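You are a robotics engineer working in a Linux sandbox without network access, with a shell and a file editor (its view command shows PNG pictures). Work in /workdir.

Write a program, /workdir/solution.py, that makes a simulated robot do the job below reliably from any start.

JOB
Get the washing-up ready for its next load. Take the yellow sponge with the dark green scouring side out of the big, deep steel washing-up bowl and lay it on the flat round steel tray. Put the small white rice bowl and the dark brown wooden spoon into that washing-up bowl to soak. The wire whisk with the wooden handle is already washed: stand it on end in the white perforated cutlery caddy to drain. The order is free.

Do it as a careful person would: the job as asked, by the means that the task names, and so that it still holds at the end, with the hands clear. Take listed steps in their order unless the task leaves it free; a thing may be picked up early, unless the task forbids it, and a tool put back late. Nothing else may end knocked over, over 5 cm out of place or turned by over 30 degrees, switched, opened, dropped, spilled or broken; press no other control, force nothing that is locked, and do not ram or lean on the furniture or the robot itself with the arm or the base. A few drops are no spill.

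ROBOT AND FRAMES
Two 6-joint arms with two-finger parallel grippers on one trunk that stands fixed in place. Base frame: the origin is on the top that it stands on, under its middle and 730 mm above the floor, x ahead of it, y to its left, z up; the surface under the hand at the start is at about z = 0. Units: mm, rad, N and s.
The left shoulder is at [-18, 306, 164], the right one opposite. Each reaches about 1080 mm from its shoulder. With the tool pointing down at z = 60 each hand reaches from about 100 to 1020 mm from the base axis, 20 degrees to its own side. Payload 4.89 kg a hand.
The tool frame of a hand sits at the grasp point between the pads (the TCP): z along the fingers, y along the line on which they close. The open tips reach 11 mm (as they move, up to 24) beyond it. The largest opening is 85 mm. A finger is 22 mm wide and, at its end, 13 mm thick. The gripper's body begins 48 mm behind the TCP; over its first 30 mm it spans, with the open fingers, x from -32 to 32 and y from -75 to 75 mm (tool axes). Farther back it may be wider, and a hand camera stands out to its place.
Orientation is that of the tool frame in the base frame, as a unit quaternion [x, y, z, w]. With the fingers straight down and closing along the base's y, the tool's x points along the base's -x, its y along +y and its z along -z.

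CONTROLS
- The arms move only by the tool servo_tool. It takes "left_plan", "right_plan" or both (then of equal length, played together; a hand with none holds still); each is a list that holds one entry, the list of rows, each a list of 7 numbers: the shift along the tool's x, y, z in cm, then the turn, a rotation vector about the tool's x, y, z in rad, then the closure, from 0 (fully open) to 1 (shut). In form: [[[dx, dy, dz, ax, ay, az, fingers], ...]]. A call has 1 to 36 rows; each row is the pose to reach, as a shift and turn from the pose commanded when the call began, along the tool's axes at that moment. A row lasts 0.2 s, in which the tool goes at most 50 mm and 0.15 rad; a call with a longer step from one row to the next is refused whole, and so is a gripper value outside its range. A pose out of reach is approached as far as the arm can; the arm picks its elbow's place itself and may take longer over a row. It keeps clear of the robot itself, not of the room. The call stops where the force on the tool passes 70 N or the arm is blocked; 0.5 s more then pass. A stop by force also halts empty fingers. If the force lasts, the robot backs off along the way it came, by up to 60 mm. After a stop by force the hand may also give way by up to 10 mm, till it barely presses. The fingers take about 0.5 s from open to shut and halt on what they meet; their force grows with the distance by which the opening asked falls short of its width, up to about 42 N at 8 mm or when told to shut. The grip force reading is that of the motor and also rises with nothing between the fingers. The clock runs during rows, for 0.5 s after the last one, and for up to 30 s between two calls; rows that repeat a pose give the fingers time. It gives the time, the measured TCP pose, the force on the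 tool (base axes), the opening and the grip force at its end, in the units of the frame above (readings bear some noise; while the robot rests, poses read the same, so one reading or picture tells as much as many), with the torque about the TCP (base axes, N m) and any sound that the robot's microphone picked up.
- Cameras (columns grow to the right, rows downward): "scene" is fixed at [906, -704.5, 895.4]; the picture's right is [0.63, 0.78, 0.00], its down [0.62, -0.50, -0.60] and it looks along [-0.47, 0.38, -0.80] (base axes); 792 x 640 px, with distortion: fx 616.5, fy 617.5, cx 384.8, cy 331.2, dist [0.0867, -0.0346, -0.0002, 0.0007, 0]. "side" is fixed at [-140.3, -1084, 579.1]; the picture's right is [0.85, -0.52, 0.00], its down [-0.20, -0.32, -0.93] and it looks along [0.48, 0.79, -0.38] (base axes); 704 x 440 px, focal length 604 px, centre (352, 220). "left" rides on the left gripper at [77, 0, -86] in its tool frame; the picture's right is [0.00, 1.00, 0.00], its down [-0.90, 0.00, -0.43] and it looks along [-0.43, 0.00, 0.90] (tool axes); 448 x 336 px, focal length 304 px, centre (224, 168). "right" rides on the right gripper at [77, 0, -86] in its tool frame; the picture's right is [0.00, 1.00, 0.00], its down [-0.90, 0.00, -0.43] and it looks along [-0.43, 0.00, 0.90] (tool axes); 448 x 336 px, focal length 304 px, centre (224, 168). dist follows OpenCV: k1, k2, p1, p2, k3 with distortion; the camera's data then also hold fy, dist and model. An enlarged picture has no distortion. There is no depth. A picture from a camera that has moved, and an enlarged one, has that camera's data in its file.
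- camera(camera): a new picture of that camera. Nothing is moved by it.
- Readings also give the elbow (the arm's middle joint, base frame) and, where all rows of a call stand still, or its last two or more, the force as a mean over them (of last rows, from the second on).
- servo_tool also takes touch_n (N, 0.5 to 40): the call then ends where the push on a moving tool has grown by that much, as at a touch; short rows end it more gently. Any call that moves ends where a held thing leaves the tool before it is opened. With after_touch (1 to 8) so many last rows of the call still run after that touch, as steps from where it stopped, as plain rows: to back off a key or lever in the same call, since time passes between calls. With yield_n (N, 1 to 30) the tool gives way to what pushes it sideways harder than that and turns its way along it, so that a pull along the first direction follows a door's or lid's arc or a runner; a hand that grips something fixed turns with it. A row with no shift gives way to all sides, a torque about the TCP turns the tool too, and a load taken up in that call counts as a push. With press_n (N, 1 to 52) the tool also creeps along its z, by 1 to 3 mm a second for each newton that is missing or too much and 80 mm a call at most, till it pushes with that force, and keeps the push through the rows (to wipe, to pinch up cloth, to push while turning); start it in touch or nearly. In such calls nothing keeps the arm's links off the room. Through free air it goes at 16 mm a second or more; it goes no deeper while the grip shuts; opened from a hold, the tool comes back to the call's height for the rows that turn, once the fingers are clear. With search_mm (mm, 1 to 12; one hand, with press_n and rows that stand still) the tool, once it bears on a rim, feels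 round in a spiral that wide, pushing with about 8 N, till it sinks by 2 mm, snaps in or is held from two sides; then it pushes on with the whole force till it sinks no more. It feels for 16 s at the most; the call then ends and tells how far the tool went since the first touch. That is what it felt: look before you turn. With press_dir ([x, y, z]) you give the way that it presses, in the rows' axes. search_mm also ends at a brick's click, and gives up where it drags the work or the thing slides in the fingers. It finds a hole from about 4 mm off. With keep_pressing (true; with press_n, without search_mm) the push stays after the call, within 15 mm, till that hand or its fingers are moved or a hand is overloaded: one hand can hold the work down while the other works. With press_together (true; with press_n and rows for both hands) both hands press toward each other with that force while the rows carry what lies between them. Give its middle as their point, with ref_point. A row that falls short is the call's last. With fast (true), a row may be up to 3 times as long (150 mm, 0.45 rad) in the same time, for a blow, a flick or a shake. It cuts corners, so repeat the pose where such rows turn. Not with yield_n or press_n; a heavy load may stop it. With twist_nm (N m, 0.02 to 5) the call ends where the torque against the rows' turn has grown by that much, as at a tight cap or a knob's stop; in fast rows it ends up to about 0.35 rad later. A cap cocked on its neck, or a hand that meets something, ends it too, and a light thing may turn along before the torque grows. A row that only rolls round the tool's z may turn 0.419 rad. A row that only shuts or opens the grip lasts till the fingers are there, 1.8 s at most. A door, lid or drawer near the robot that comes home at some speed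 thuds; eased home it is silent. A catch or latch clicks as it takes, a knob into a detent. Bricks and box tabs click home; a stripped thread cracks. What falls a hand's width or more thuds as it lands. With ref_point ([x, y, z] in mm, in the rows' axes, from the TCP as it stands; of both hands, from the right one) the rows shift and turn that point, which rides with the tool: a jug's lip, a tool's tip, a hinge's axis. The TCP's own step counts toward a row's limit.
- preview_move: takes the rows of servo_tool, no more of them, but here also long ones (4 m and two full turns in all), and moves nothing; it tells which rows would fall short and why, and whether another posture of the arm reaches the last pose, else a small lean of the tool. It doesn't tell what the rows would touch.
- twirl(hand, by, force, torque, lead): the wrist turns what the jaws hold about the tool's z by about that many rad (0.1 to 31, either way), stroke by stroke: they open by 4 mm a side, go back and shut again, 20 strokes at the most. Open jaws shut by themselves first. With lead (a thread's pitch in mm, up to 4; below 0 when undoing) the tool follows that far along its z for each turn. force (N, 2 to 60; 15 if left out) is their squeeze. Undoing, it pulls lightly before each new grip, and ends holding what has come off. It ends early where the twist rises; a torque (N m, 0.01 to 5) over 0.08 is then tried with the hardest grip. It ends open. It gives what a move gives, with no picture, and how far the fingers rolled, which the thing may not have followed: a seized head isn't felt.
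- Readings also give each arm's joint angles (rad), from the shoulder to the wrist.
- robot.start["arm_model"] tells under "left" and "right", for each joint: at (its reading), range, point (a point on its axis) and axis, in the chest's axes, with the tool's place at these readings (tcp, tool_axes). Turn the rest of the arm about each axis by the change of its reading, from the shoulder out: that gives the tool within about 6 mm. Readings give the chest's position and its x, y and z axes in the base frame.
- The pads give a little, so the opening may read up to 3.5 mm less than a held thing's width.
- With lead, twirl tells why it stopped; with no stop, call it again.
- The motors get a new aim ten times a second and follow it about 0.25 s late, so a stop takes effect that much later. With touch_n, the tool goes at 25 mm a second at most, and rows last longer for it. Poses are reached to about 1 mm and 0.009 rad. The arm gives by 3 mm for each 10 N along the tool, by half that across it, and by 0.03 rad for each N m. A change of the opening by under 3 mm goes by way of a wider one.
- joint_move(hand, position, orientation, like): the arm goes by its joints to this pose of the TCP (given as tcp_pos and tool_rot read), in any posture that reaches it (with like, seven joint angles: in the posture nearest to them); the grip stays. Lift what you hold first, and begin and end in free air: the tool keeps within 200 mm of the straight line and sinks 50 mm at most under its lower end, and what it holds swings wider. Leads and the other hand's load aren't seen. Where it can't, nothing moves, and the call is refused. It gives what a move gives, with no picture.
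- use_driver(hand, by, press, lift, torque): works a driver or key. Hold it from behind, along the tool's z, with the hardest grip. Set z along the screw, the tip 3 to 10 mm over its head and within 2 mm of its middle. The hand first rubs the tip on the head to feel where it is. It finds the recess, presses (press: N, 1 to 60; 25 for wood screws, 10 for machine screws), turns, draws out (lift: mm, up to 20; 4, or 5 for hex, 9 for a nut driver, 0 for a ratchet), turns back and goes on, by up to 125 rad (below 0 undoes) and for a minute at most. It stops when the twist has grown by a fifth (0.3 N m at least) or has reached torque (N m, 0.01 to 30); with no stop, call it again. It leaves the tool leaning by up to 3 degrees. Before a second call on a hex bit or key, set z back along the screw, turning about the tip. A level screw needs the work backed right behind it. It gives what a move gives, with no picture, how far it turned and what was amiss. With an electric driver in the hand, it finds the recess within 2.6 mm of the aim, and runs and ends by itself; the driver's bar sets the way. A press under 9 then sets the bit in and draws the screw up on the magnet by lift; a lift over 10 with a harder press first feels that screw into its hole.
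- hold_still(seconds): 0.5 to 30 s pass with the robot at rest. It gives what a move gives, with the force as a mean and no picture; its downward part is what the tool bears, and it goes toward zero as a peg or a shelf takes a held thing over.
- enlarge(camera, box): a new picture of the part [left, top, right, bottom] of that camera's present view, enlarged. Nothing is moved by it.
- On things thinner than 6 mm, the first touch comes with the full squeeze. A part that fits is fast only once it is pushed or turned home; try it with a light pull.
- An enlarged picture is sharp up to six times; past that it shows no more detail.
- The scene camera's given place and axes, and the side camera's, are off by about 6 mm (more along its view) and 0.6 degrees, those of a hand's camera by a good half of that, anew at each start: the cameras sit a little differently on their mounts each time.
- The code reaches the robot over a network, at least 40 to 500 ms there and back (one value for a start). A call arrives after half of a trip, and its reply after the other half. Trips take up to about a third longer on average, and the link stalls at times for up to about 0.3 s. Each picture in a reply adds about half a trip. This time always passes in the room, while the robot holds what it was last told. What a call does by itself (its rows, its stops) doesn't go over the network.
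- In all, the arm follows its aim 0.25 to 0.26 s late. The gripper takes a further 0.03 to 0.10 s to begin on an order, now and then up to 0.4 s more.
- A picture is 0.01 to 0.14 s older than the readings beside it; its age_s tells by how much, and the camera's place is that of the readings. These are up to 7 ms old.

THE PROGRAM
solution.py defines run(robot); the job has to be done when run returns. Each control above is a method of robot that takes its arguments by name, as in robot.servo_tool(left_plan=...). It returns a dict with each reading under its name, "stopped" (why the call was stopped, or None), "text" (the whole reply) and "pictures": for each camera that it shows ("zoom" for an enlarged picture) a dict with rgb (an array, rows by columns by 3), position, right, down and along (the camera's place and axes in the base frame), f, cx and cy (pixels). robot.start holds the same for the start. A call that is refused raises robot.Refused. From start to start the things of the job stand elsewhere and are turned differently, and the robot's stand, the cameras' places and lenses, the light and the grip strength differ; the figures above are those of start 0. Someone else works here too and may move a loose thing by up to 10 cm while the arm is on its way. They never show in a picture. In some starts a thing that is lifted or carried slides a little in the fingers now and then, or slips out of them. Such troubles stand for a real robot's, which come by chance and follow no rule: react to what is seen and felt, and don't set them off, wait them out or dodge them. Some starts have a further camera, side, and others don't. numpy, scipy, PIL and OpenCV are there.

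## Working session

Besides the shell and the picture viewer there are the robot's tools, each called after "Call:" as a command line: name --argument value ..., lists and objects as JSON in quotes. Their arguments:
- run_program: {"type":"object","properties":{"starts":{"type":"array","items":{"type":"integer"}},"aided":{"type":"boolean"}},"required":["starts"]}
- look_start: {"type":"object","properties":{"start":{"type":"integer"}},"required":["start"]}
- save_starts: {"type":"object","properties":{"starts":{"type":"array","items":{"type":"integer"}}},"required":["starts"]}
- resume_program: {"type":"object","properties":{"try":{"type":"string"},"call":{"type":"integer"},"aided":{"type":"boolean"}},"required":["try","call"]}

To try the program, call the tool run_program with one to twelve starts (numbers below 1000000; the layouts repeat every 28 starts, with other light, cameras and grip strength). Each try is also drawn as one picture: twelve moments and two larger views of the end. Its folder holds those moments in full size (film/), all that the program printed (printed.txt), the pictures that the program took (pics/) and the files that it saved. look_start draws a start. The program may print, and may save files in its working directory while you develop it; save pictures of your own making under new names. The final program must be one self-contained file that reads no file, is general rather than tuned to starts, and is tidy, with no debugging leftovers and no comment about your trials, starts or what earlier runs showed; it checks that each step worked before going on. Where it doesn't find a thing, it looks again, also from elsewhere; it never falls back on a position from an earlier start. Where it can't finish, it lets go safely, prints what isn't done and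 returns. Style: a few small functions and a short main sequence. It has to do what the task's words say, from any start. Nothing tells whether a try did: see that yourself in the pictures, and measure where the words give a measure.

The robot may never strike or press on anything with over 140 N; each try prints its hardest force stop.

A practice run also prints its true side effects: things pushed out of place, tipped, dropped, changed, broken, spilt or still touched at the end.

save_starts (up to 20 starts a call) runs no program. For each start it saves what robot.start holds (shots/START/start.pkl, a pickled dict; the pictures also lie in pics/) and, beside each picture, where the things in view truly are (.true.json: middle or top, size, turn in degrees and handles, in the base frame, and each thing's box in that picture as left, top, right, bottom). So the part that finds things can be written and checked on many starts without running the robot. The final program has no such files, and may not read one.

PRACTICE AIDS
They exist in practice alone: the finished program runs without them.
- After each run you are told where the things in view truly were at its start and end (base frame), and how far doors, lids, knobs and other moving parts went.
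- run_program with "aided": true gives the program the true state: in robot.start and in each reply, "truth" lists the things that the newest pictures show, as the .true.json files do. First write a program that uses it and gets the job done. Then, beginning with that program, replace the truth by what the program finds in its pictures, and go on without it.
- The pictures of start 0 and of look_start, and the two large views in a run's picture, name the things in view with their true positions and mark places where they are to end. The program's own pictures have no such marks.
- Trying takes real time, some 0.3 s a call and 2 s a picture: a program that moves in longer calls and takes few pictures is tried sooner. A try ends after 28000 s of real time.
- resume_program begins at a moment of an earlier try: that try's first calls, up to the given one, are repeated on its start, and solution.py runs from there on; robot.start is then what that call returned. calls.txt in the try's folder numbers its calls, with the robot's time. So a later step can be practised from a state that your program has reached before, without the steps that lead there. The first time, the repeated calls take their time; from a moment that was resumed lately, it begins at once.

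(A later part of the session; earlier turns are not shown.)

```bash
cd /workdir; cat > summ2.py <<'E'
import json,glob,pickle,sys,os
import numpy as np
def truth(s):
    d={}
    for f in sorted(glob.glob(f'shots/{s}/pics/*.true.json')):
        for t in json.load(open(f))['things']:
            d[t['name']+('_top' if 'top' in t else '')]=t
    return d
if __name__=='__main__':
  for s in range(28):
    d=truth(s)
    st=pickle.load(open(f'shots/{s}/start.pkl','rb'))
    def g(n):
        t=d.get(n)
        if not t: return '-'
        c=t.get('centre',t.get('top'))
        return f"{c[0]:.0f},{c[1]:.0f},{t.get('yaw')}"
    print(s,'side' in st['pictures'],'basin',g('steel washing bowl_top'),'tray',g('round steel tray_top'),'sp',g('scouring sponge'),'rice',g('rice bowl'),'cad',g('cutlery caddy_top'),'wh',g('wire egg whisk'),'spoon',g('wooden eating spoon'),'cam',st['pictures']['scene']['position'].round(), st['pictures']['scene']['f'], st['arm_model']['right']['point'][0])
E
python3 summ2.py
python3 - <<'E'
from PIL import Image
for k in range(0,28,6):
    ims=[Image.open(f'/workdir/shots/{s}/pics/000_scene.png') for s in range(k,min(28,k+6))]
    W=Image.new('RGB',(660*3,533*2))
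    for i,im in enumerate(ims): W.paste(im.resize((660,533),Image.LANCZOS),(660*(i%3),533*(i//3)))
    W.save(f'/workdir/pics/m{k}.jpg',quality=90)
E
```

```text
0 True basin 595,-527,-90.0 tray 585,-200,-90.0 sp 645,-521,None rice 65,-146,-167.0 cad 302,-214,67.0 wh 388,-246,-90.0 spoon 255,-431,45.0 cam [ 906. -704.  895.] 616.5 [60.0, -420.0, 0.0]
1 True basin 595,-427,-90.0 tray 585,-100,-90.0 sp 645,-421,None rice 130,-232,-177.0 cad 326,-461,69.0 wh 380,-129,90.0 spoon 253,-43,-132.0 cam [1113.  -31. 1238.] 870.6 [60.0, -420.0, 0.0]
2 True basin 595,-427,-90.0 tray 585,-100,-90.0 sp 645,-421,None rice 100,-242,-72.0 cad 365,-339,77.0 wh 366,-67,95.0 spoon 300,-130,-90.0 cam [1198.   45. 1150.] 870.6 [60.0, -420.0, 0.0]
3 True basin 545,-477,-90.0 tray 672,-106,87.0 sp 595,-471,None rice 52,-181,-123.0 cad 304,-473,135.0 wh 420,-79,76.0 spoon 242,-255,121.0 cam [1176.  -45. 1194.] 870.6 [60.0, -420.0, 0.0]
4 True basin 595,-477,-90.0 tray 605,-99,-1.0 sp 645,-471,None rice 76,-248,82.0 cad 294,-438,123.0 wh 358,-190,-82.0 spoon 199,-315,92.0 cam [ 880.  608. 1062.] 870.6 [60.0, -420.0, 0.0]
5 True basin 595,-427,-90.0 tray 585,-100,-90.0 sp 645,-421,None rice 40,-192,89.0 cad 291,-355,-179.0 wh 404,-67,88.0 spoon 244,-141,112.0 cam [1122. -242.  747.] 755.2 [60.0, -420.0, 0.0]
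6 True basin 595,-527,-90.0 tray 585,-200,-90.0 sp 645,-521,None rice 132,-210,57.0 cad 248,-518,-9.0 wh 388,-246,-90.0 spoon 300,-230,-90.0 cam [1409. -190.  960.] 870.6 [60.0, -420.0, 0.0]
7 True basin 595,-427,-90.0 tray 585,-100,-90.0 sp 645,-421,None rice 19,-241,88.0 cad 256,-389,45.0 wh 163,-89,-90.0 spoon 322,-226,148.0 cam [1067. -106.  778.] 737.8 [60.0, -420.0, 0.0]
8 True basin 595,-427,-90.0 tray 712,-62,84.0 sp 645,-421,None rice 130,-239,119.0 cad 343,-236,-111.0 wh 476,-42,-117.0 spoon 349,-57,-89.0 cam [1109.  121.  697.] 650.1 [60.0, -420.0, 0.0]
9 True basin 595,-427,-90.0 tray 585,-100,-90.0 sp 645,-421,None rice 144,-167,-39.0 cad 288,-349,105.0 wh 289,24,179.0 spoon 300,-130,-90.0 cam [1055.   62.  790.] 735.3 [60.0, -420.0, 0.0]
10 True basin 595,-427,-90.0 tray 585,-100,-90.0 sp 645,-421,None rice 227,-324,-178.0 cad 308,-476,111.0 wh 395,-368,-85.0 spoon 300,-130,-90.0 cam [870.  78. 854.] 692.4 [60.0, -420.0, 0.0]
11 True basin 545,-477,-90.0 tray 535,-150,-90.0 sp 595,-471,None rice 72,-158,-113.0 cad 299,-445,11.0 wh 298,-187,-91.0 spoon 250,-180,-90.0 cam [1005. -136.  816.] 792.4 [60.0, -420.0, 0.0]
12 True basin 595,-427,-90.0 tray 585,-100,-90.0 sp 645,-421,None rice -24,-172,45.0 cad 335,-294,178.0 wh 403,-67,-85.0 spoon 300,-130,-90.0 cam [   92. -1330.   977.] 870.6 [60.0, -420.0, 0.0]
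13 True basin 595,-427,-90.0 tray 585,-100,-90.0 sp 645,-421,None rice 159,-172,96.0 cad 287,-493,87.0 wh 353,-60,47.0 spoon 140,-290,-179.0 cam [1031.  541. 1001.] 870.6 [60.0, -420.0, 0.0]
14 True basin 595,-527,-90.0 tray 685,-160,5.0 sp 645,-521,None rice 98,-183,18.0 cad - wh 388,-246,-90.0 spoon 308,-341,96.0 cam [792. 364. 736.] 705.3 [60.0, -420.0, 0.0]
15 True basin 595,-477,-90.0 tray 585,-150,-90.0 sp 645,-471,None rice 159,-141,-121.0 cad 318,-353,-91.0 wh 388,-196,-90.0 spoon 313,-163,77.0 cam [1067.  354. 1026.] 870.6 [60.0, -420.0, 0.0]
16 True basin 595,-427,-90.0 tray 585,-100,-90.0 sp 645,-421,None rice 198,-47,-40.0 cad 234,-278,22.0 wh 388,-146,-90.0 spoon 335,-107,-98.0 cam [ 889. -215. 1001.] 725.6 [60.0, -420.0, 0.0]
17 True basin 595,-427,-90.0 tray 585,-100,-90.0 sp 645,-421,None rice 172,-101,-77.0 cad 248,-359,-111.0 wh 352,-35,132.0 spoon 112,-254,-5.0 cam [1018.  225.  693.] 724.5 [60.0, -420.0, 0.0]
18 True basin 595,-427,-90.0 tray 585,-100,-90.0 sp 645,-421,None rice -11,-163,24.0 cad 308,-342,151.0 wh 370,-49,71.0 spoon 239,-235,-1.0 cam [910. 315. 710.] 764.0 [60.0, -420.0, 0.0]
19 True basin 595,-427,-90.0 tray 585,-100,-90.0 sp 645,-421,None rice 11,-211,-62.0 cad 282,-409,163.0 wh 356,-135,-83.0 spoon 297,-94,92.0 cam [894. 344. 751.] 753.7 [60.0, -420.0, 0.0]
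20 True basin 595,-427,-90.0 tray 585,-100,-90.0 sp 645,-421,None rice 80,-211,-144.0 cad 216,-382,53.0 wh 291,-44,-78.0 spoon 225,-89,-91.0 cam [1094. -144.  790.] 802.5 [60.0, -420.0, 0.0]
21 True basin 595,-427,-90.0 tray 557,-66,-91.0 sp 645,-421,None rice 173,-192,-132.0 cad 291,-496,141.0 wh 184,-52,178.0 spoon 333,-225,-94.0 cam [ 914. -407.  954.] 798.5 [60.0, -420.0, 0.0]
22 True basin 595,-427,-90.0 tray 585,-100,-90.0 sp 645,-421,None rice -5,-169,127.0 cad 359,-324,122.0 wh 375,-120,-71.0 spoon 229,-296,-85.0 cam [1134.  -81.  704.] 768.0 [60.0, -420.0, 0.0]
23 True basin 595,-527,-90.0 tray 585,-200,-90.0 sp 645,-521,None rice 102,-134,99.0 cad - wh 386,-211,77.0 spoon 319,-176,-89.0 cam [1028.   24.  788.] 783.8 [60.0, -420.0, 0.0]
24 True basin 595,-527,-90.0 tray 585,-200,-90.0 sp 645,-521,None rice 71,-169,19.0 cad 309,-437,47.0 wh 357,-170,78.0 spoon 300,-230,-90.0 cam [ 894. -264. 1000.] 811.1 [60.0, -420.0, 0.0]
25 True basin 595,-427,-90.0 tray 588,-51,-89.0 sp 645,-421,None rice 33,-213,-47.0 cad 217,-400,-23.0 wh 243,-140,90.0 spoon 305,-179,-94.0 cam [867. 447. 699.] 737.4 [60.0, -420.0, 0.0]
26 True basin 595,-427,-90.0 tray 607,-61,93.0 sp 645,-421,None rice 172,-222,118.0 cad - wh 373,-131,86.0 spoon 300,-130,-90.0 cam [ 865. -822.  744.] 617.2 [60.0, -420.0, 0.0]
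27 True basin 595,-477,-90.0 tray 585,-150,-90.0 sp 645,-471,None rice 66,-169,118.0 cad 233,-388,104.0 wh 326,-262,-80.0 spoon 247,-180,-93.0 cam [1064. -103. 1296.] 870.6 [60.0, -420.0, 0.0]
```

View /workdir/pics/m0.jpg

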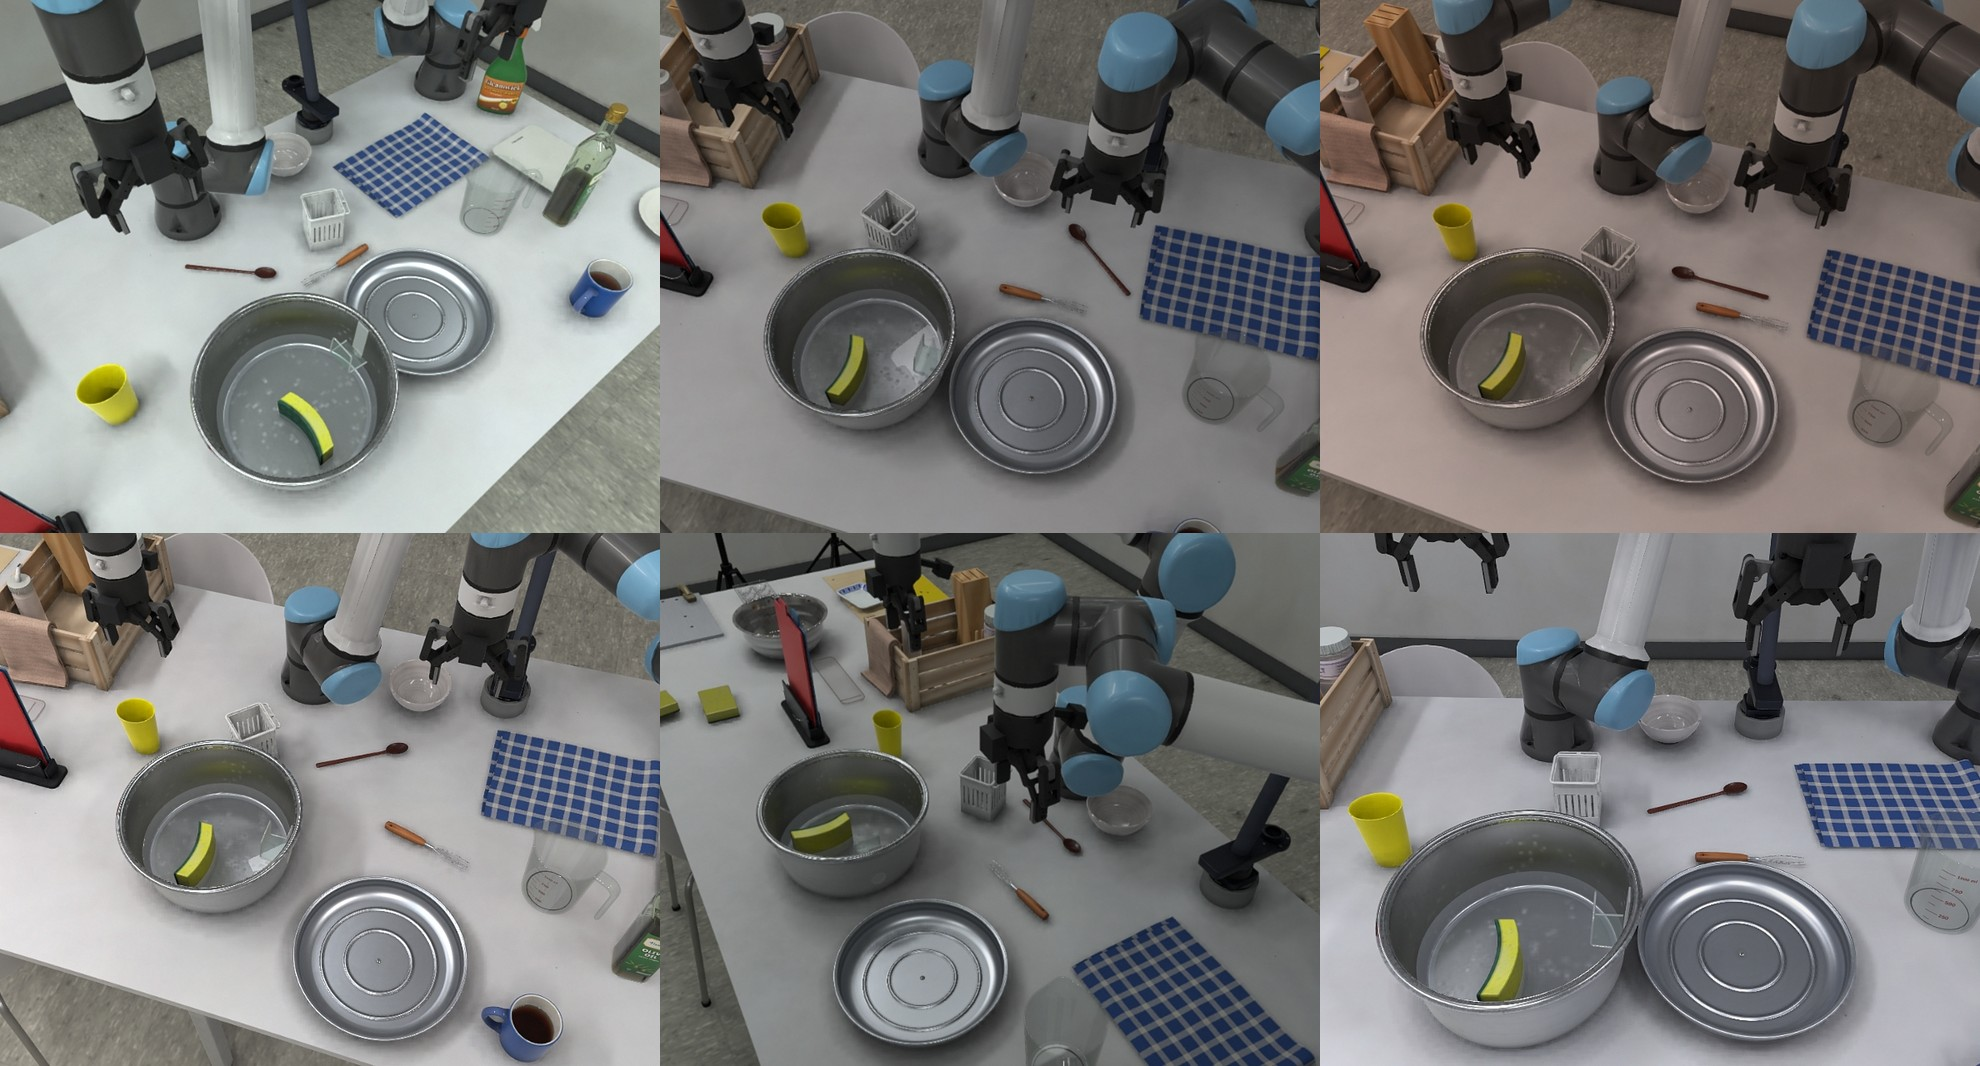

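View /workdir/pics/m6.jpg

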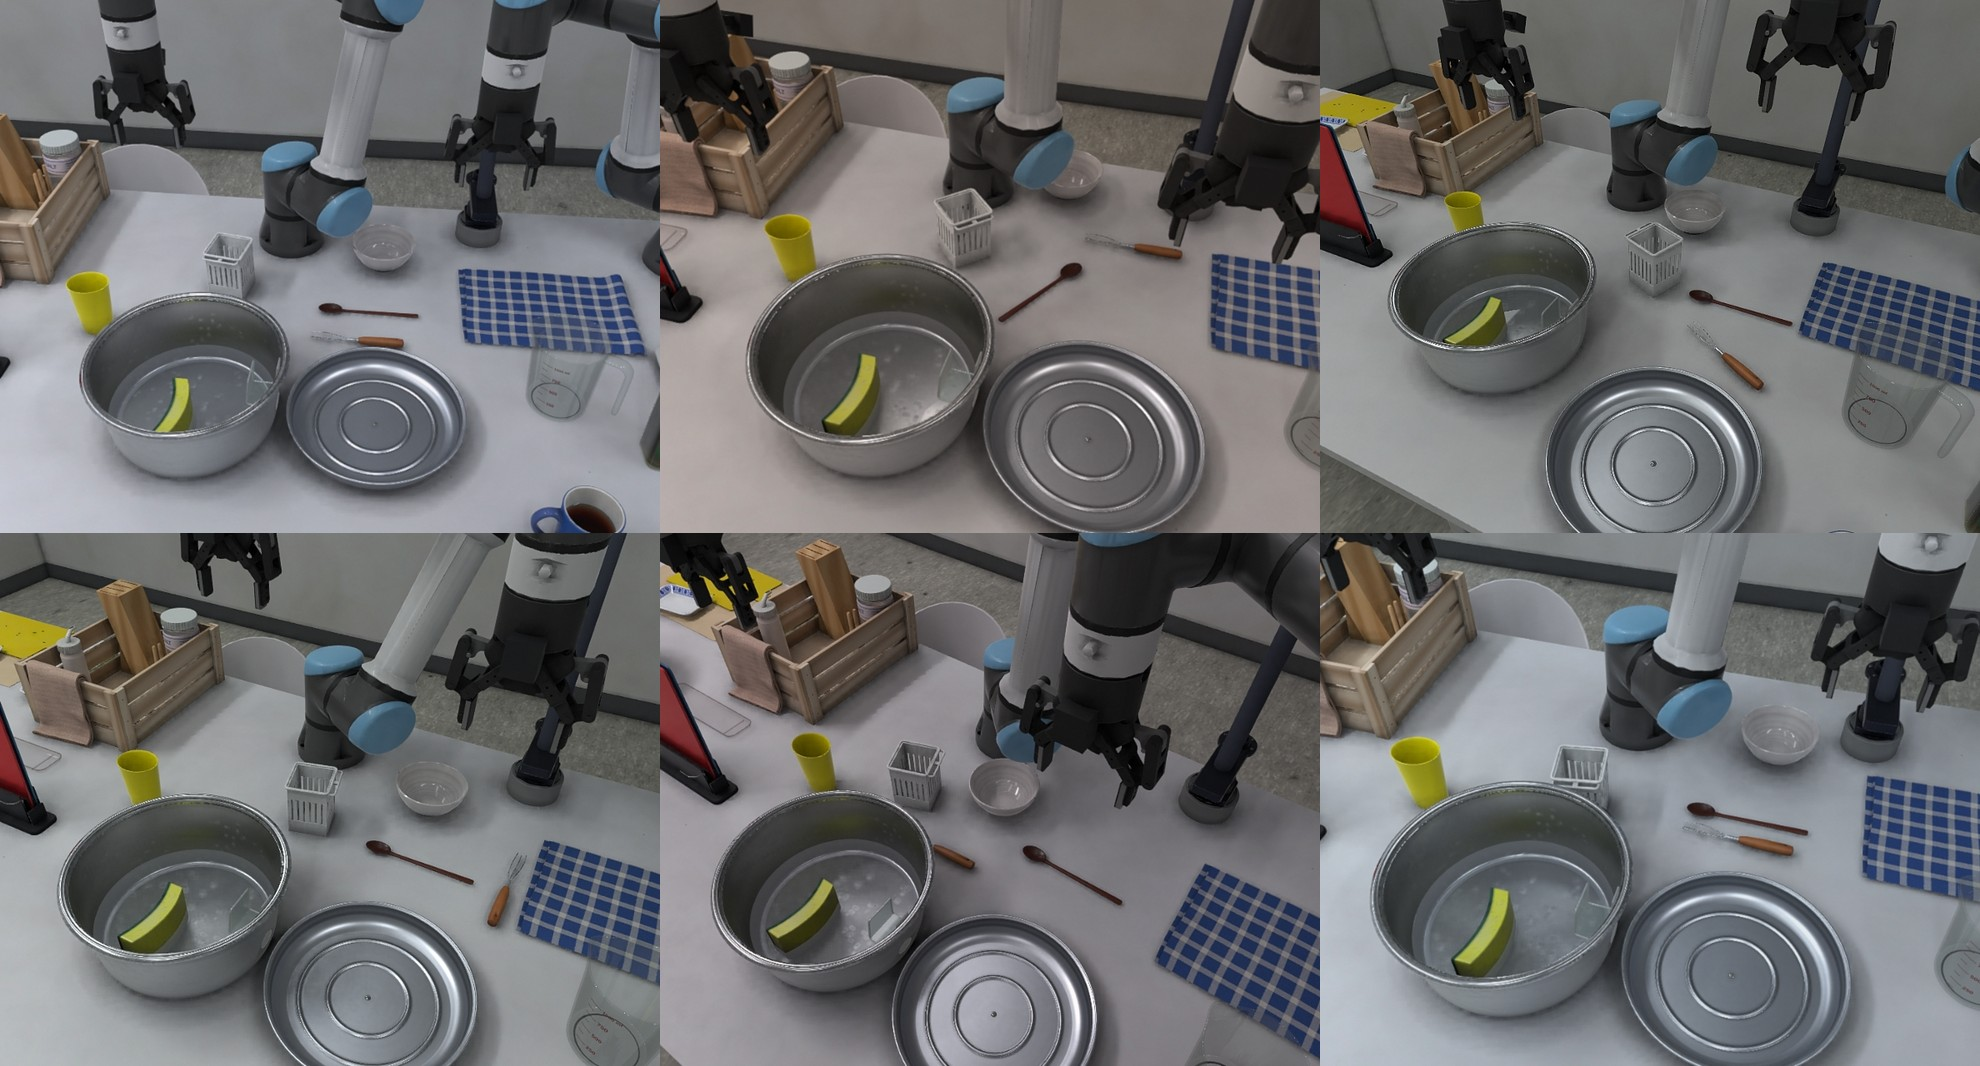

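View /workdir/pics/m12.jpg

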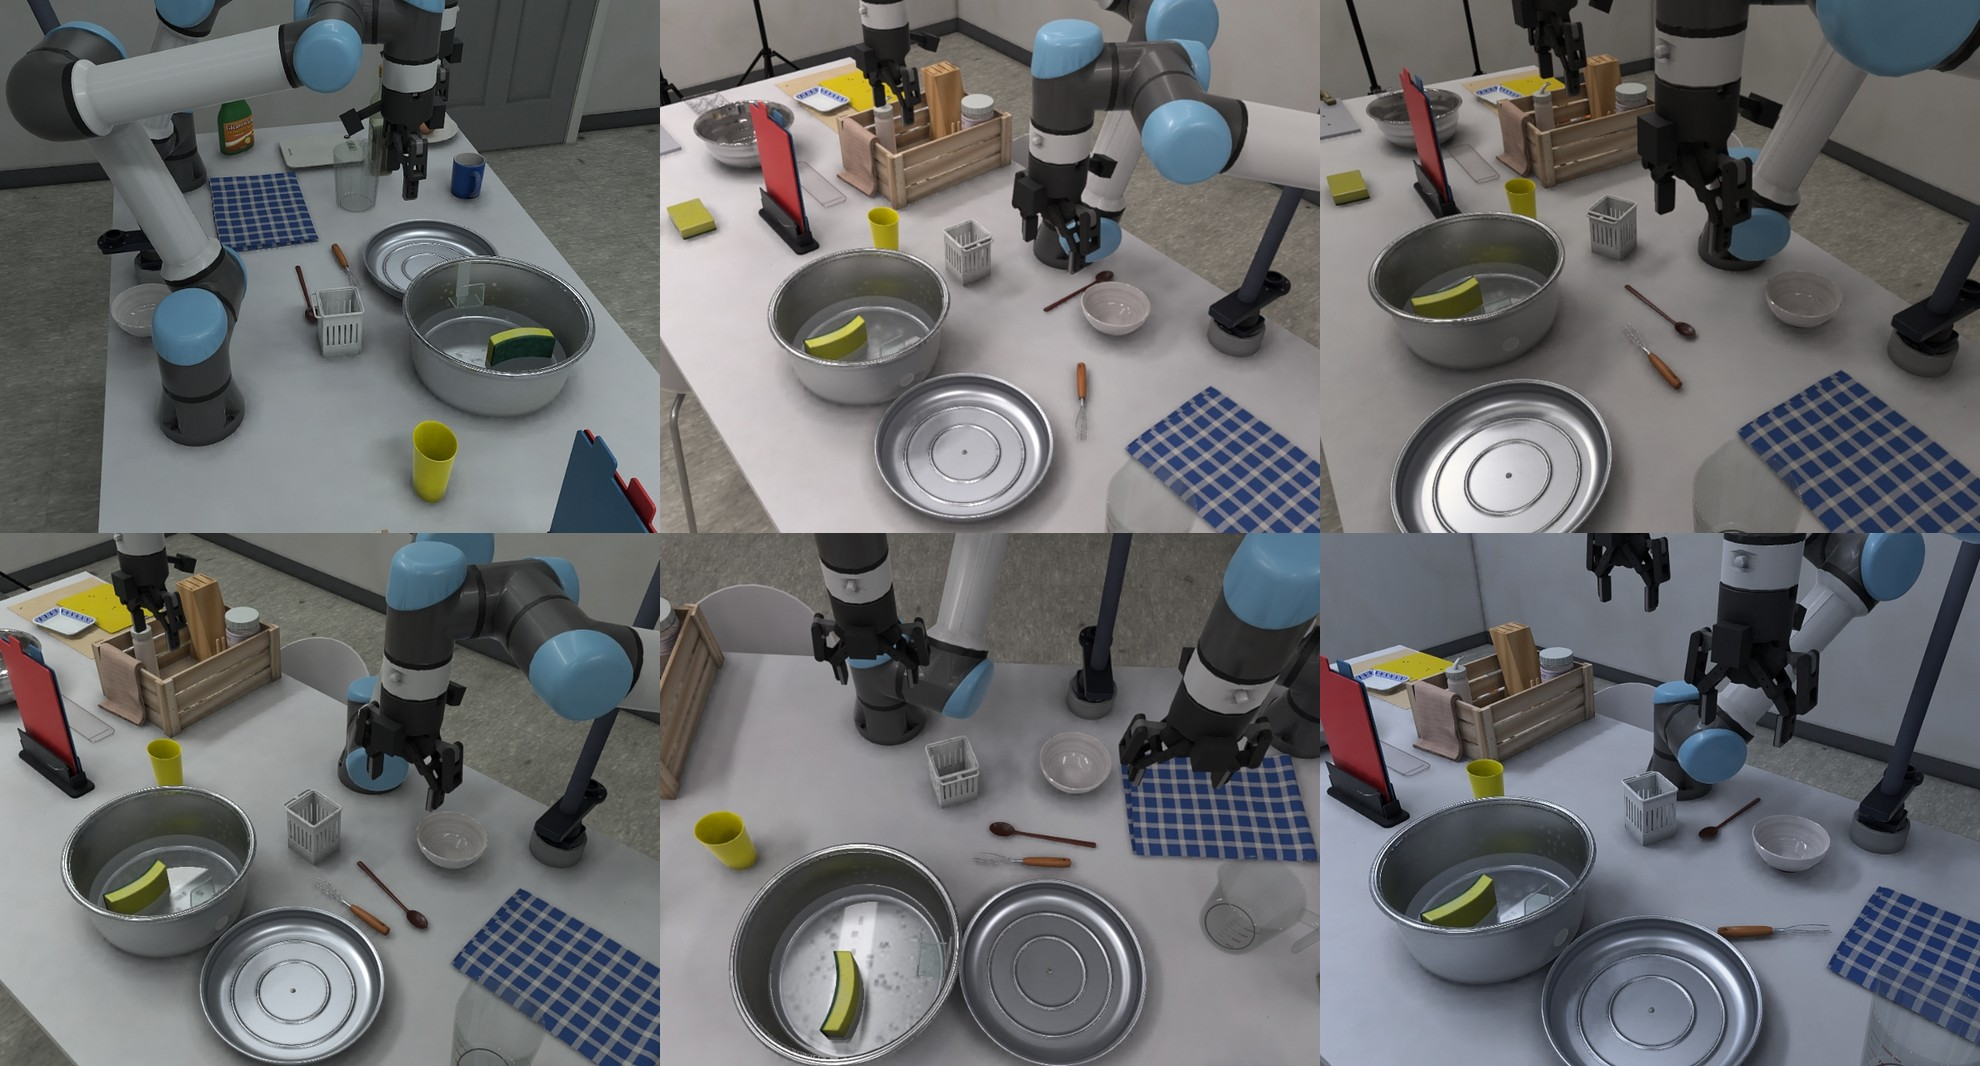

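View /workdir/pics/m18.jpg

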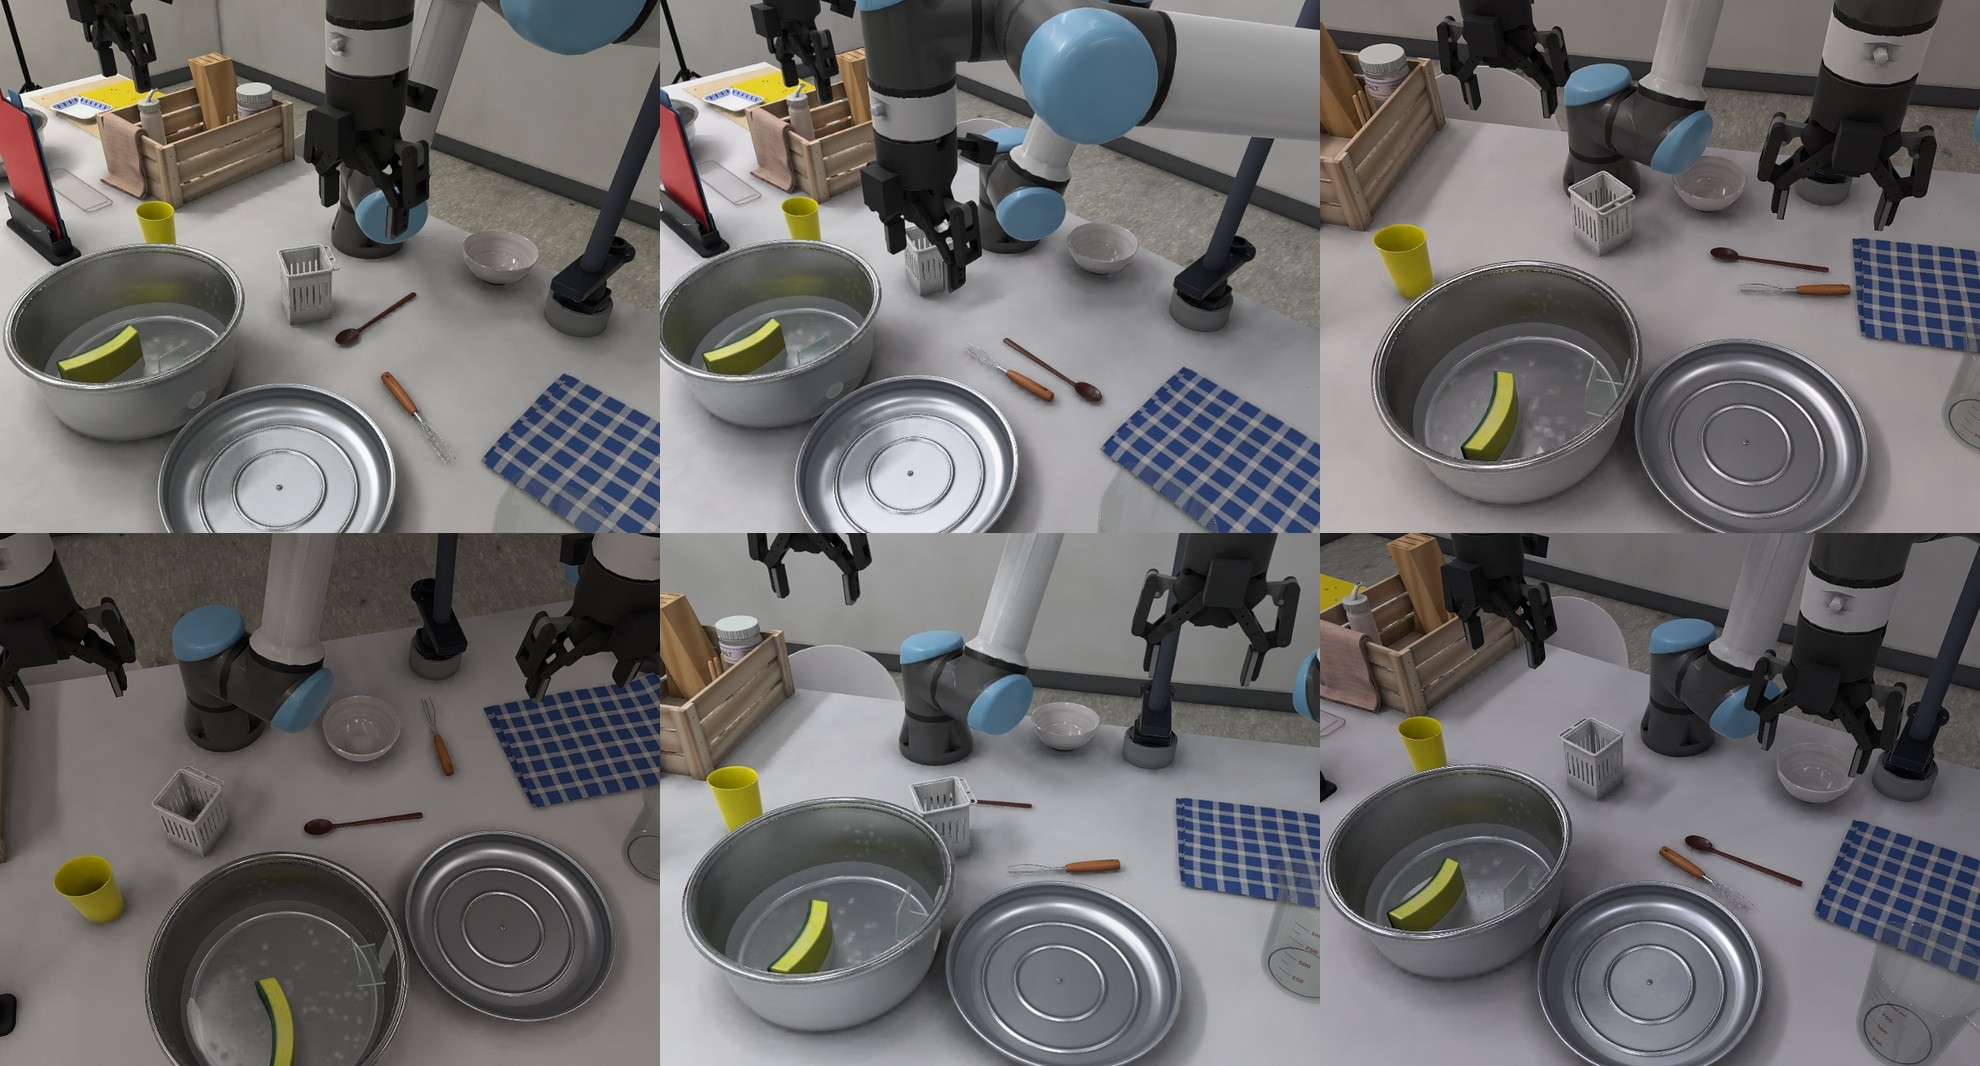

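```bash
cd /workdir; cat > solution.py <<'E'
import numpy as np, time, os, pickle
from scipy.spatial.transform import Rotation as Rot
def down(yaw=0,pitch=0):
    return (Rot.from_euler('z',yaw,degrees=True)*Rot.from_quat([0,1,0,0])*Rot.from_euler('y',pitch,degrees=True))
class A:
    def __init__(s,robot): s.r=robot; s.last=robot.start
    def move(s,hand,p,R,g=0,**kw):
        p0=np.array(s.last[hand+'_tcp_pos']); R0=Rot.from_quat(s.last[hand+'_tool_rot'])
        d=R0.inv().apply(np.array(p)-p0); w=(R0.inv()*R).as_rotvec()
        n=int(max(1,np.ceil(np.linalg.norm(d)/40),np.ceil(np.linalg.norm(w)/0.13)))
        rows=[[*(d*k/n/10),*(w*k/n),g] for k in range(1,n+1)]
        t=time.time()
        s.last=s.r.servo_tool(**{hand+'_plan':[[list(map(float,r)) for r in rows]]},**kw)
        print('move',hand,p,'->',s.last[hand+'_tcp_pos'],s.last['stopped'],list(s.last.get('pictures',{})),round(time.time()-t,1))
        return s.last
def run(robot):
    print(os.getcwd(), os.listdir('.'))
    a=A(robot)
    r=a.move('left',[420,330,450],down())
    print(r['text']); print(list(r.keys()))
    def shot(box=None,cam='right'):
        t=time.time()
        r=robot.camera(camera=cam) if box is None else robot.enlarge(camera=cam,box=box)
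        print('shot',box,{k:(v['rgb'].shape,v['f'],v['cx'],v['cy']) for k,v in r['pictures'].items()},list(r.keys()),round(time.time()-t,1))
        return r
    a.move('right',[560,-507,260],down())
    print(shot()['text']); print(shot([0,0,448,336])['text']); shot([112,84,336,252])
    a.move('right',[330,-230,220],down())
    shot([0,0,448,336]); shot([112,20,336,188])
    a.move('right',[330,-330,220],down(0,25))
    shot([0,0,448,336])
    shot([0,0,792,640],'scene'); shot(None,'side')
    shot([200,0,560,300],'scene')
    a.move('right',[230,-150,260],down(0,40))
    shot([0,0,448,336])
    shot(None,'side');shot(None,'scene')
    print(robot.preview_move(right_plan=[[[10,0,20,0,0,0,0],[20,-10,20,0,0,0,0]]]))
E
```

```text
(no output)
```

Call:
run_program --starts '[0]' --aided true

```text
start 0: the program ran to its end; ended at 18 s after 18 calls; force stops 0; side effects: none; picture: runs/003_start0/film.png
truly, at the start (base frame, mm): scouring sponge middle [645.0, -521.0, 41.0]; round steel tray top [585.0, -200.0, 3.0], turned -90.0 degrees; rice bowl middle [65.0, -146.0, 31.0], turned -167.0 degrees; steel washing bowl top [595.0, -527.0, 3.0], turned -90.0 degrees; wooden eating spoon middle [255.0, -431.0, 4.0], turned 45.0 degrees; wire egg whisk middle [388.0, -246.0, 9.0], turned -90.0 degrees; cutlery caddy top [302.0, -214.0, 2.0], turned 67.0 degrees; lid middle [595.0, 255.0, 282.0], turned 90.0 degrees; measuring jug middle [500.0, 120.0, 73.0], turned 60.0 degrees; plastic cup middle [400.0, -750.0, 56.0], turned -90.0 degrees; steel washing bowl middle [595.0, -507.0, 69.0], turned -90.0 degrees; olive oil bottle middle [595.0, 255.0, 144.0], turned 90.0 degrees
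truly, at the end (base frame, mm): scouring sponge middle [645.0, -521.0, 41.0]; round steel tray top [585.0, -200.0, 3.0], turned -90.0 degrees; rice bowl middle [65.0, -146.0, 31.0], turned -167.0 degrees; steel washing bowl top [595.0, -527.0, 3.0], turned -90.0 degrees; wooden eating spoon middle [255.0, -431.0, 4.0], turned 45.0 degrees; wire egg whisk middle [388.0, -246.0, 9.0], turned -90.0 degrees; cutlery caddy top [302.0, -214.0, 2.0], turned 67.0 degrees; cutlery caddy middle [304.0, -210.0, 54.0], turned 66.0 degrees; lid middle [595.0, 255.0, 282.0], turned 90.0 degrees; spray bottle trigger middle [198.0, 442.0, 225.0], turned to -0.0 degrees (shut 0.0, open 20.0); tea towel middle [248.0, 120.0, 3.0]; olive oil bottle middle [595.0, 255.0, 144.0], turned 90.0 degrees; measuring jug middle [500.0, 120.0, 73.0], turned 60.0 degrees; spray bottle middle [230.0, 460.0, 135.0], turned 30.0 degrees; round steel tray middle [585.0, -200.0, 20.0], turned -90.0 degrees; kitchen scale middle [460.0, 380.0, 9.0], turned 90.0 degrees
truly, parts that move: spray bottle trigger turns from 0 (shut) to 20 (open) degrees: -0 at the start, -0 to -0 on the way, -0 at the end
 the robot's body; short by 105.0 mm and 0.0 rad; no clear posture reaches the last pose from here; it does with the tool turned by [0.0, -0.262, 0.0] rad about the base axes)", 'truth': [{'name': 'scouring sponge', 'centre': [645.0, -521.0, 41.0], 'corners': [[702.0, -541.0, 48.0], [703.0, -516.0, 20.0], [587.0, -516.0, 61.0], [587.0, -541.0, 33.0]], 'top_z': 77.0}, {'name': 'round steel tray', 'top': [585.0, -200.0, 3.0], 'size': [170.0, 170.0], 'yaw': -90.0}, {'name': 'rice bowl', 'centre': [65.0, -146.0, 31.0], 'size': [136.0, 133.0, 61.0], 'yaw': -167.0, 'tilt': 0, 'foot_top_z': [0.0, 61.0]}, {'name':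 'steel washing bowl', 'top': [595.0, -527.0, 3.0], 'size': [170.0, 170.0], 'yaw': -90.0}, {'name': 'wooden eating spoon', 'centre': [255.0, -431.0, 4.0], 'size': [200.0, 29.0, 7.0], 'yaw': 45.0, 'tilt': 0, 'foot_top_z': [0.0, 7.0]}, {'name': 'wire egg whisk', 'centre': [388.0, -246.0, 9.0], 'size': [178.0, 21.0, 18.0], 'yaw': -90.0, 'tilt': 0, 'foot_top_z': [0.0, 18.0]}, {'name': 'cutlery caddy', 'top': [302.0, -214.0, 2.0], 'size': [64.0, 64.0], 'yaw': 67.0}, {'name': 'cutlery caddy', 'centre': [304.0, -210.0, 54.0], 'size': [92.0, 82.0, 107.0], 'yaw': 66.0, 'tilt': 0, 'foot_top_z': [0.0, 107.0]}, {'name': 'lid', 'centre': [595.0, 255.0, 282.0], 'size': [33.0, 33.0, 20.0], 'yaw': 90.0, 'tilt': 0, 'foot_top_z': [272.0, 292.0]}, {'name': 'spray bottle trigger', 'centre': [198.0, 442.0, 225.0], 'handles': [[192.0, 438.0, 220.0]], 'moves': 'turns', 'axis': [0.5, -0.87, 0.0], 'pivot': [202.0, 444.0, 248.0], 'now': -0.0, 'shut_open': [0.0, 20.0]}, {'name': 'tea towel', 'centre': [248.0, 120.0, 3.0], 'corners': [[365.0, -42.0, 1.0], [366.0, 285.0, 1.0], [138.0, 284.0, 2.0], [134.0, -47.0, 1.0]], 'top_z': 16.0}, {'name': 'olive oil bottle', 'centre': [595.0, 255.0, 144.0], 'size': [62.0, 62.0, 288.0], 'yaw': 90.0, 'tilt': 0, 'foot_top_z': [0.0, 288.0]}, {'name': 'measuring jug', 'centre': [500.0, 120.0, 73.0], 'size': [173.0, 120.0, 145.0], 'yaw': 60.0, 'tilt': 0, 'foot_top_z': [0.0, 145.0], 'handles': [[540.0, 190.0, 80.0]]}, {'name': 'spray bottle', 'centre': [230.0, 460.0, 135.0], 'size': [111.0, 58.0, 270.0], 'yaw': 30.0, 'tilt': 0, 'foot_top_z': [0.0, 270.0]}, {'name': 'round steel tray', 'centre': [585.0, -200.0, 20.0], 'size': [298.0, 298.0, 41.0], 'yaw': -90.0, 'tilt': 0, 'foot_top_z': [0.0, 41.0]}, {'name': 'kitchen scale', 'centre': [460.0, 380.0, 9.0], 'size': [170.0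, 220.0, 18.0], 'yaw': 90.0, 'tilt': 0, 'foot_top_z': [0.0, 18.0]}], 'pictures': {}}
```

```bash
cd /workdir; ls runs/003_start0 runs/003_start0/*/; cat runs/003_start0/calls.txt | cut -c1-200; cut -c1-900 runs/003_start0/printed.txt
```

```text
runs/003_start0:
calls.txt
film
film.png
pics
printed.txt
solution.py

runs/003_start0/film/:
00_0s.png
01_0s.png
02_5s.png
03_5s.png
04_5s.png
05_12s.png
06_12s.png
07_17s.png
08_17s.png
09_17s.png
10_18s.png
11_18s.png

runs/003_start0/pics/:
000_left.json
000_left.png
000_right.json
000_right.png
000_scene.json
000_scene.png
000_side.json
000_side.png
003_right.json
003_right.png
005_zoom.json
005_zoom.png
006_zoom.json
006_zoom.png
008_zoom.json
008_zoom.png
009_zoom.json
009_zoom.png
012_zoom.json
012_zoom.png
013_zoom.json
013_zoom.png
014_side.json
014_side.png
015_zoom.json
015_zoom.png
017_zoom.json
017_zoom.png
018_side.json
018_side.png
019_scene.json
019_scene.png
1 2.8 s servo_tool
2 4.8 s servo_tool
3 5.1 s camera
4 5.6 s enlarge
5 6.1 s enlarge
6 9.2 s servo_tool
7 9.6 s enlarge
8 10.0 s enlarge
9 11.8 s servo_tool
10 12.2 s enlarge
11 12.7 s enlarge
12 13.2 s camera
13 13.7 s enlarge
14 15.9 s servo_tool
15 16.2 s enlarge
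16 16.7 s camera
17 17.2 s camera
18 17.7 s preview_move
/workdir/runs/003_start0 ['.link', 'solution.py', 'printed.txt', 'pics']
move left [420, 330, 450] -> [420.4, 329.7, 447.1] None [] 2.9
time: 2.8
left_tcp_pos: [420.4, 329.7, 447.1]
left_tool_rot: [0.001, 1.0, -0.003, 0.001]
left_contact_force: [0.5, 0.4, 0.4]
left_moment: [0.02, -0.03, 0.04]
left_finger_gap: 84.9
left_gripper_force: 0.0
left_joint angles: [-0.127, -0.305, 0.0, 1.566, 1.26, 1.566, -0.129]
left_elbow: [-68.6, 395.7, 568.1]
right_tcp_pos: [426.6, -579.5, 430.4]
right_tool_rot: [0.0, 1.0, -0.001, 0.0]
right_contact_force: [0.2, -0.1, -0.8]
right_moment: [0.02, 0.0, 0.0]
right_finger_gap: 85.0
right_gripper_force: 0.1
right_joint angles: [-0.752, -0.246, 0.0, 1.569, 1.325, 1.571, -0.752]
right_elbow: [-10.1, -342.3, 576.3]
left joints allow a turn about the tool's z of: [2.793, -3.142]
chest position: [0.0, 0.0, 164.0]
chest axes: [[1.0, 0.0, 0.0], [0.0, 1.0, 0.0], [0.0, 0.0, 1.0]]
['stopped', 'text', 'time', 'left_tcp_pos', 'left_tool_rot', 'left_contact_force', 'left_moment', 'left_finger_gap', 'left_gripper_force', 'left_joint angles', 'left_elbow', 'right_tcp_pos', 'right_tool_rot', 'right_contact_force', 'right_moment', 'right_finger_gap', 'right_gripper_force', 'right_joint angles', 'right_elbow', "left joints allow a turn about the tool's z of", 'chest position', 'chest axes', 'truth', 'pictures']
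move right [560, -507, 260] -> [561.9, -508.2, 260.2] None [] 2.2
shot None {'right': ((336, 448, 3), 303.5, 224.0, 168.0)} ['stopped', 'text', 'taken', 'truth', 'pictures'] 1.4
taken
shot [0, 0, 448, 336] {'zoom': ((336, 448, 3), 303.5, 224.0, 168.0)} ['stopped', 'text', '1.00 times; it has an f, cx and cy of its own', 'truth', 'pictures'] 2.0
1.00 times; it has an f, cx and cy of its own
shot [112, 84, 336, 252] {'zoom': ((336, 448, 3), 607.0, 224.0, 168.0)} ['stopped', 'text', '2.00 times; it has an f, cx and cy of its own', 'truth', 'pictures'] 1.2
move right [330, -230, 220] -> [328.0, -231.4, 218.7] None [] 3.6
shot [0, 0, 448, 336] {'zoom': ((336, 448, 3), 303.5, 224.0, 168.0)} ['stopped', 'text', '1.00 times; it has an f, cx and cy of its own', 'truth', 'pictures'] 1.1
shot [112, 20, 336, 188] {'zoom': ((336, 448, 3), 607.0, 224.0, 296.0)} ['stopped', 'text', '2.00 times; it has an f, cx and cy of its own', 'truth', 'pictures'] 1.1
move right [330, -330, 220] -> [329.3, -326.5, 221.4] None [] 1.9
shot [0, 0, 448, 336] {'zoom': ((336, 448, 3), 303.5, 224.0, 168.0)} ['stopped', 'text', '1.00 times; it has an f, cx and cy of its own', 'truth', 'pictures'] 2.0
shot [0, 0, 792, 640] {'zoom': ((639, 792, 3), 628.7, 385.8, 330.0)} ['stopped', 'text', '1.02 times; it has an f, cx and cy of its own', 'truth', 'pictures'] 2.2
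shot None {'side': ((440, 704, 3), 604.4, 352.0, 220.0)} ['stopped', 'text', 'taken', 'truth', 'pictures'] 1.5
shot [200, 0, 560, 300] {'zoom': ((639, 792, 3), 1345.0, 406.4, 706.1)} ['stopped', 'text', '2.18 times; it has an f, cx and cy of its own', 'truth', 'pictures'] 2.2
move right [230, -150, 260] -> [231.4, -151.1, 261.4] None [] 2.2
shot [0, 0, 448, 336] {'zoom': ((336, 448, 3), 303.5, 224.0, 168.0)} ['stopped', 'text', '1.00 times; it has an f, cx and cy of its own', 'truth', 'pictures'] 1.0
shot None {'side': ((440, 704, 3), 604.4, 352.0, 220.0)} ['stopped', 'text', 'taken', 'truth', 'pictures'] 1.2
shot None {'scene': ((640, 792, 3), 616.5, 384.8, 331.2)} ['stopped', 'text', 'taken', 'truth', 'pictures'] 1.9
{'stopped': None, 'text': "right hand would fall short: row 2 (row 2: the arm would meet the robot's body; short by 105.0 mm and 0.0 rad; no clear posture reaches the last pose from here; it does with the tool turned by [0.0, -0.262, 0.0] rad about the base axes)", 'right hand would fall short': "row 2 (row 2: the arm would meet the robot's body; short by 105.0 mm and 0.0 rad; no clear posture reaches the last pose from here; it does with the tool turned by [0.0, -0.262, 0.0] rad about the base axes)", 'truth': [{'name': 'scouring sponge', 'centre': [645.0, -521.0, 41.0], 'corners': [[702.0, -541.0, 48.0], [703.0, -516.0, 20.0], [587.0, -516.0, 61.0], [587.0, -541.0, 33.0]], 'top_z': 77.0}, {'name': 'round steel tray', 'top': [585.0, -200.0, 3.0], 'size': [170.0, 170.0], 'yaw': -90.0}, {'name': 'rice bowl', 'centre': [65.0, -146.0, 31.0], 'size': [136.0, 133.0, 61.0], 'yaw': -167.0, 'til
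```

```bash
cd /workdir; cat > mont.py <<'E'
import sys
from PIL import Image, ImageDraw
def mont(files,out,cols=3,w=600,labels=None):
    ims=[Image.open(f).convert('RGB') if isinstance(f,str) else Image.fromarray(f) for f in files]
    ims=[im.resize((w,int(im.height*w/im.width)),Image.LANCZOS) for im in ims]
    h=max(im.height for im in ims); rows=(len(ims)+cols-1)//cols
    W=Image.new('RGB',(w*cols,h*rows))
    for i,im in enumerate(ims):
        lab=labels[i] if labels else (files[i][-28:] if isinstance(files[i],str) else str(i))
        ImageDraw.Draw(im).text((3,3),lab,fill=(255,0,255))
        W.paste(im,(w*(i%cols),h*(i//cols)))
    W.save(out,quality=88)
if __name__=='__main__':
    mont(sys.argv[4:],sys.argv[1],int(sys.argv[2]),int(sys.argv[3]))
E
P=runs/003_start0/pics; python3 mont.py pics/a.jpg 3 600 $P/003_right.png $P/006_zoom.png $P/008_zoom.png $P/009_zoom.png $P/012_zoom.png $P/017_zoom.png; python3 mont.py pics/b.jpg 2 792 $P/013_zoom.png $P/015_zoom.png
```

```text
(no output)
```

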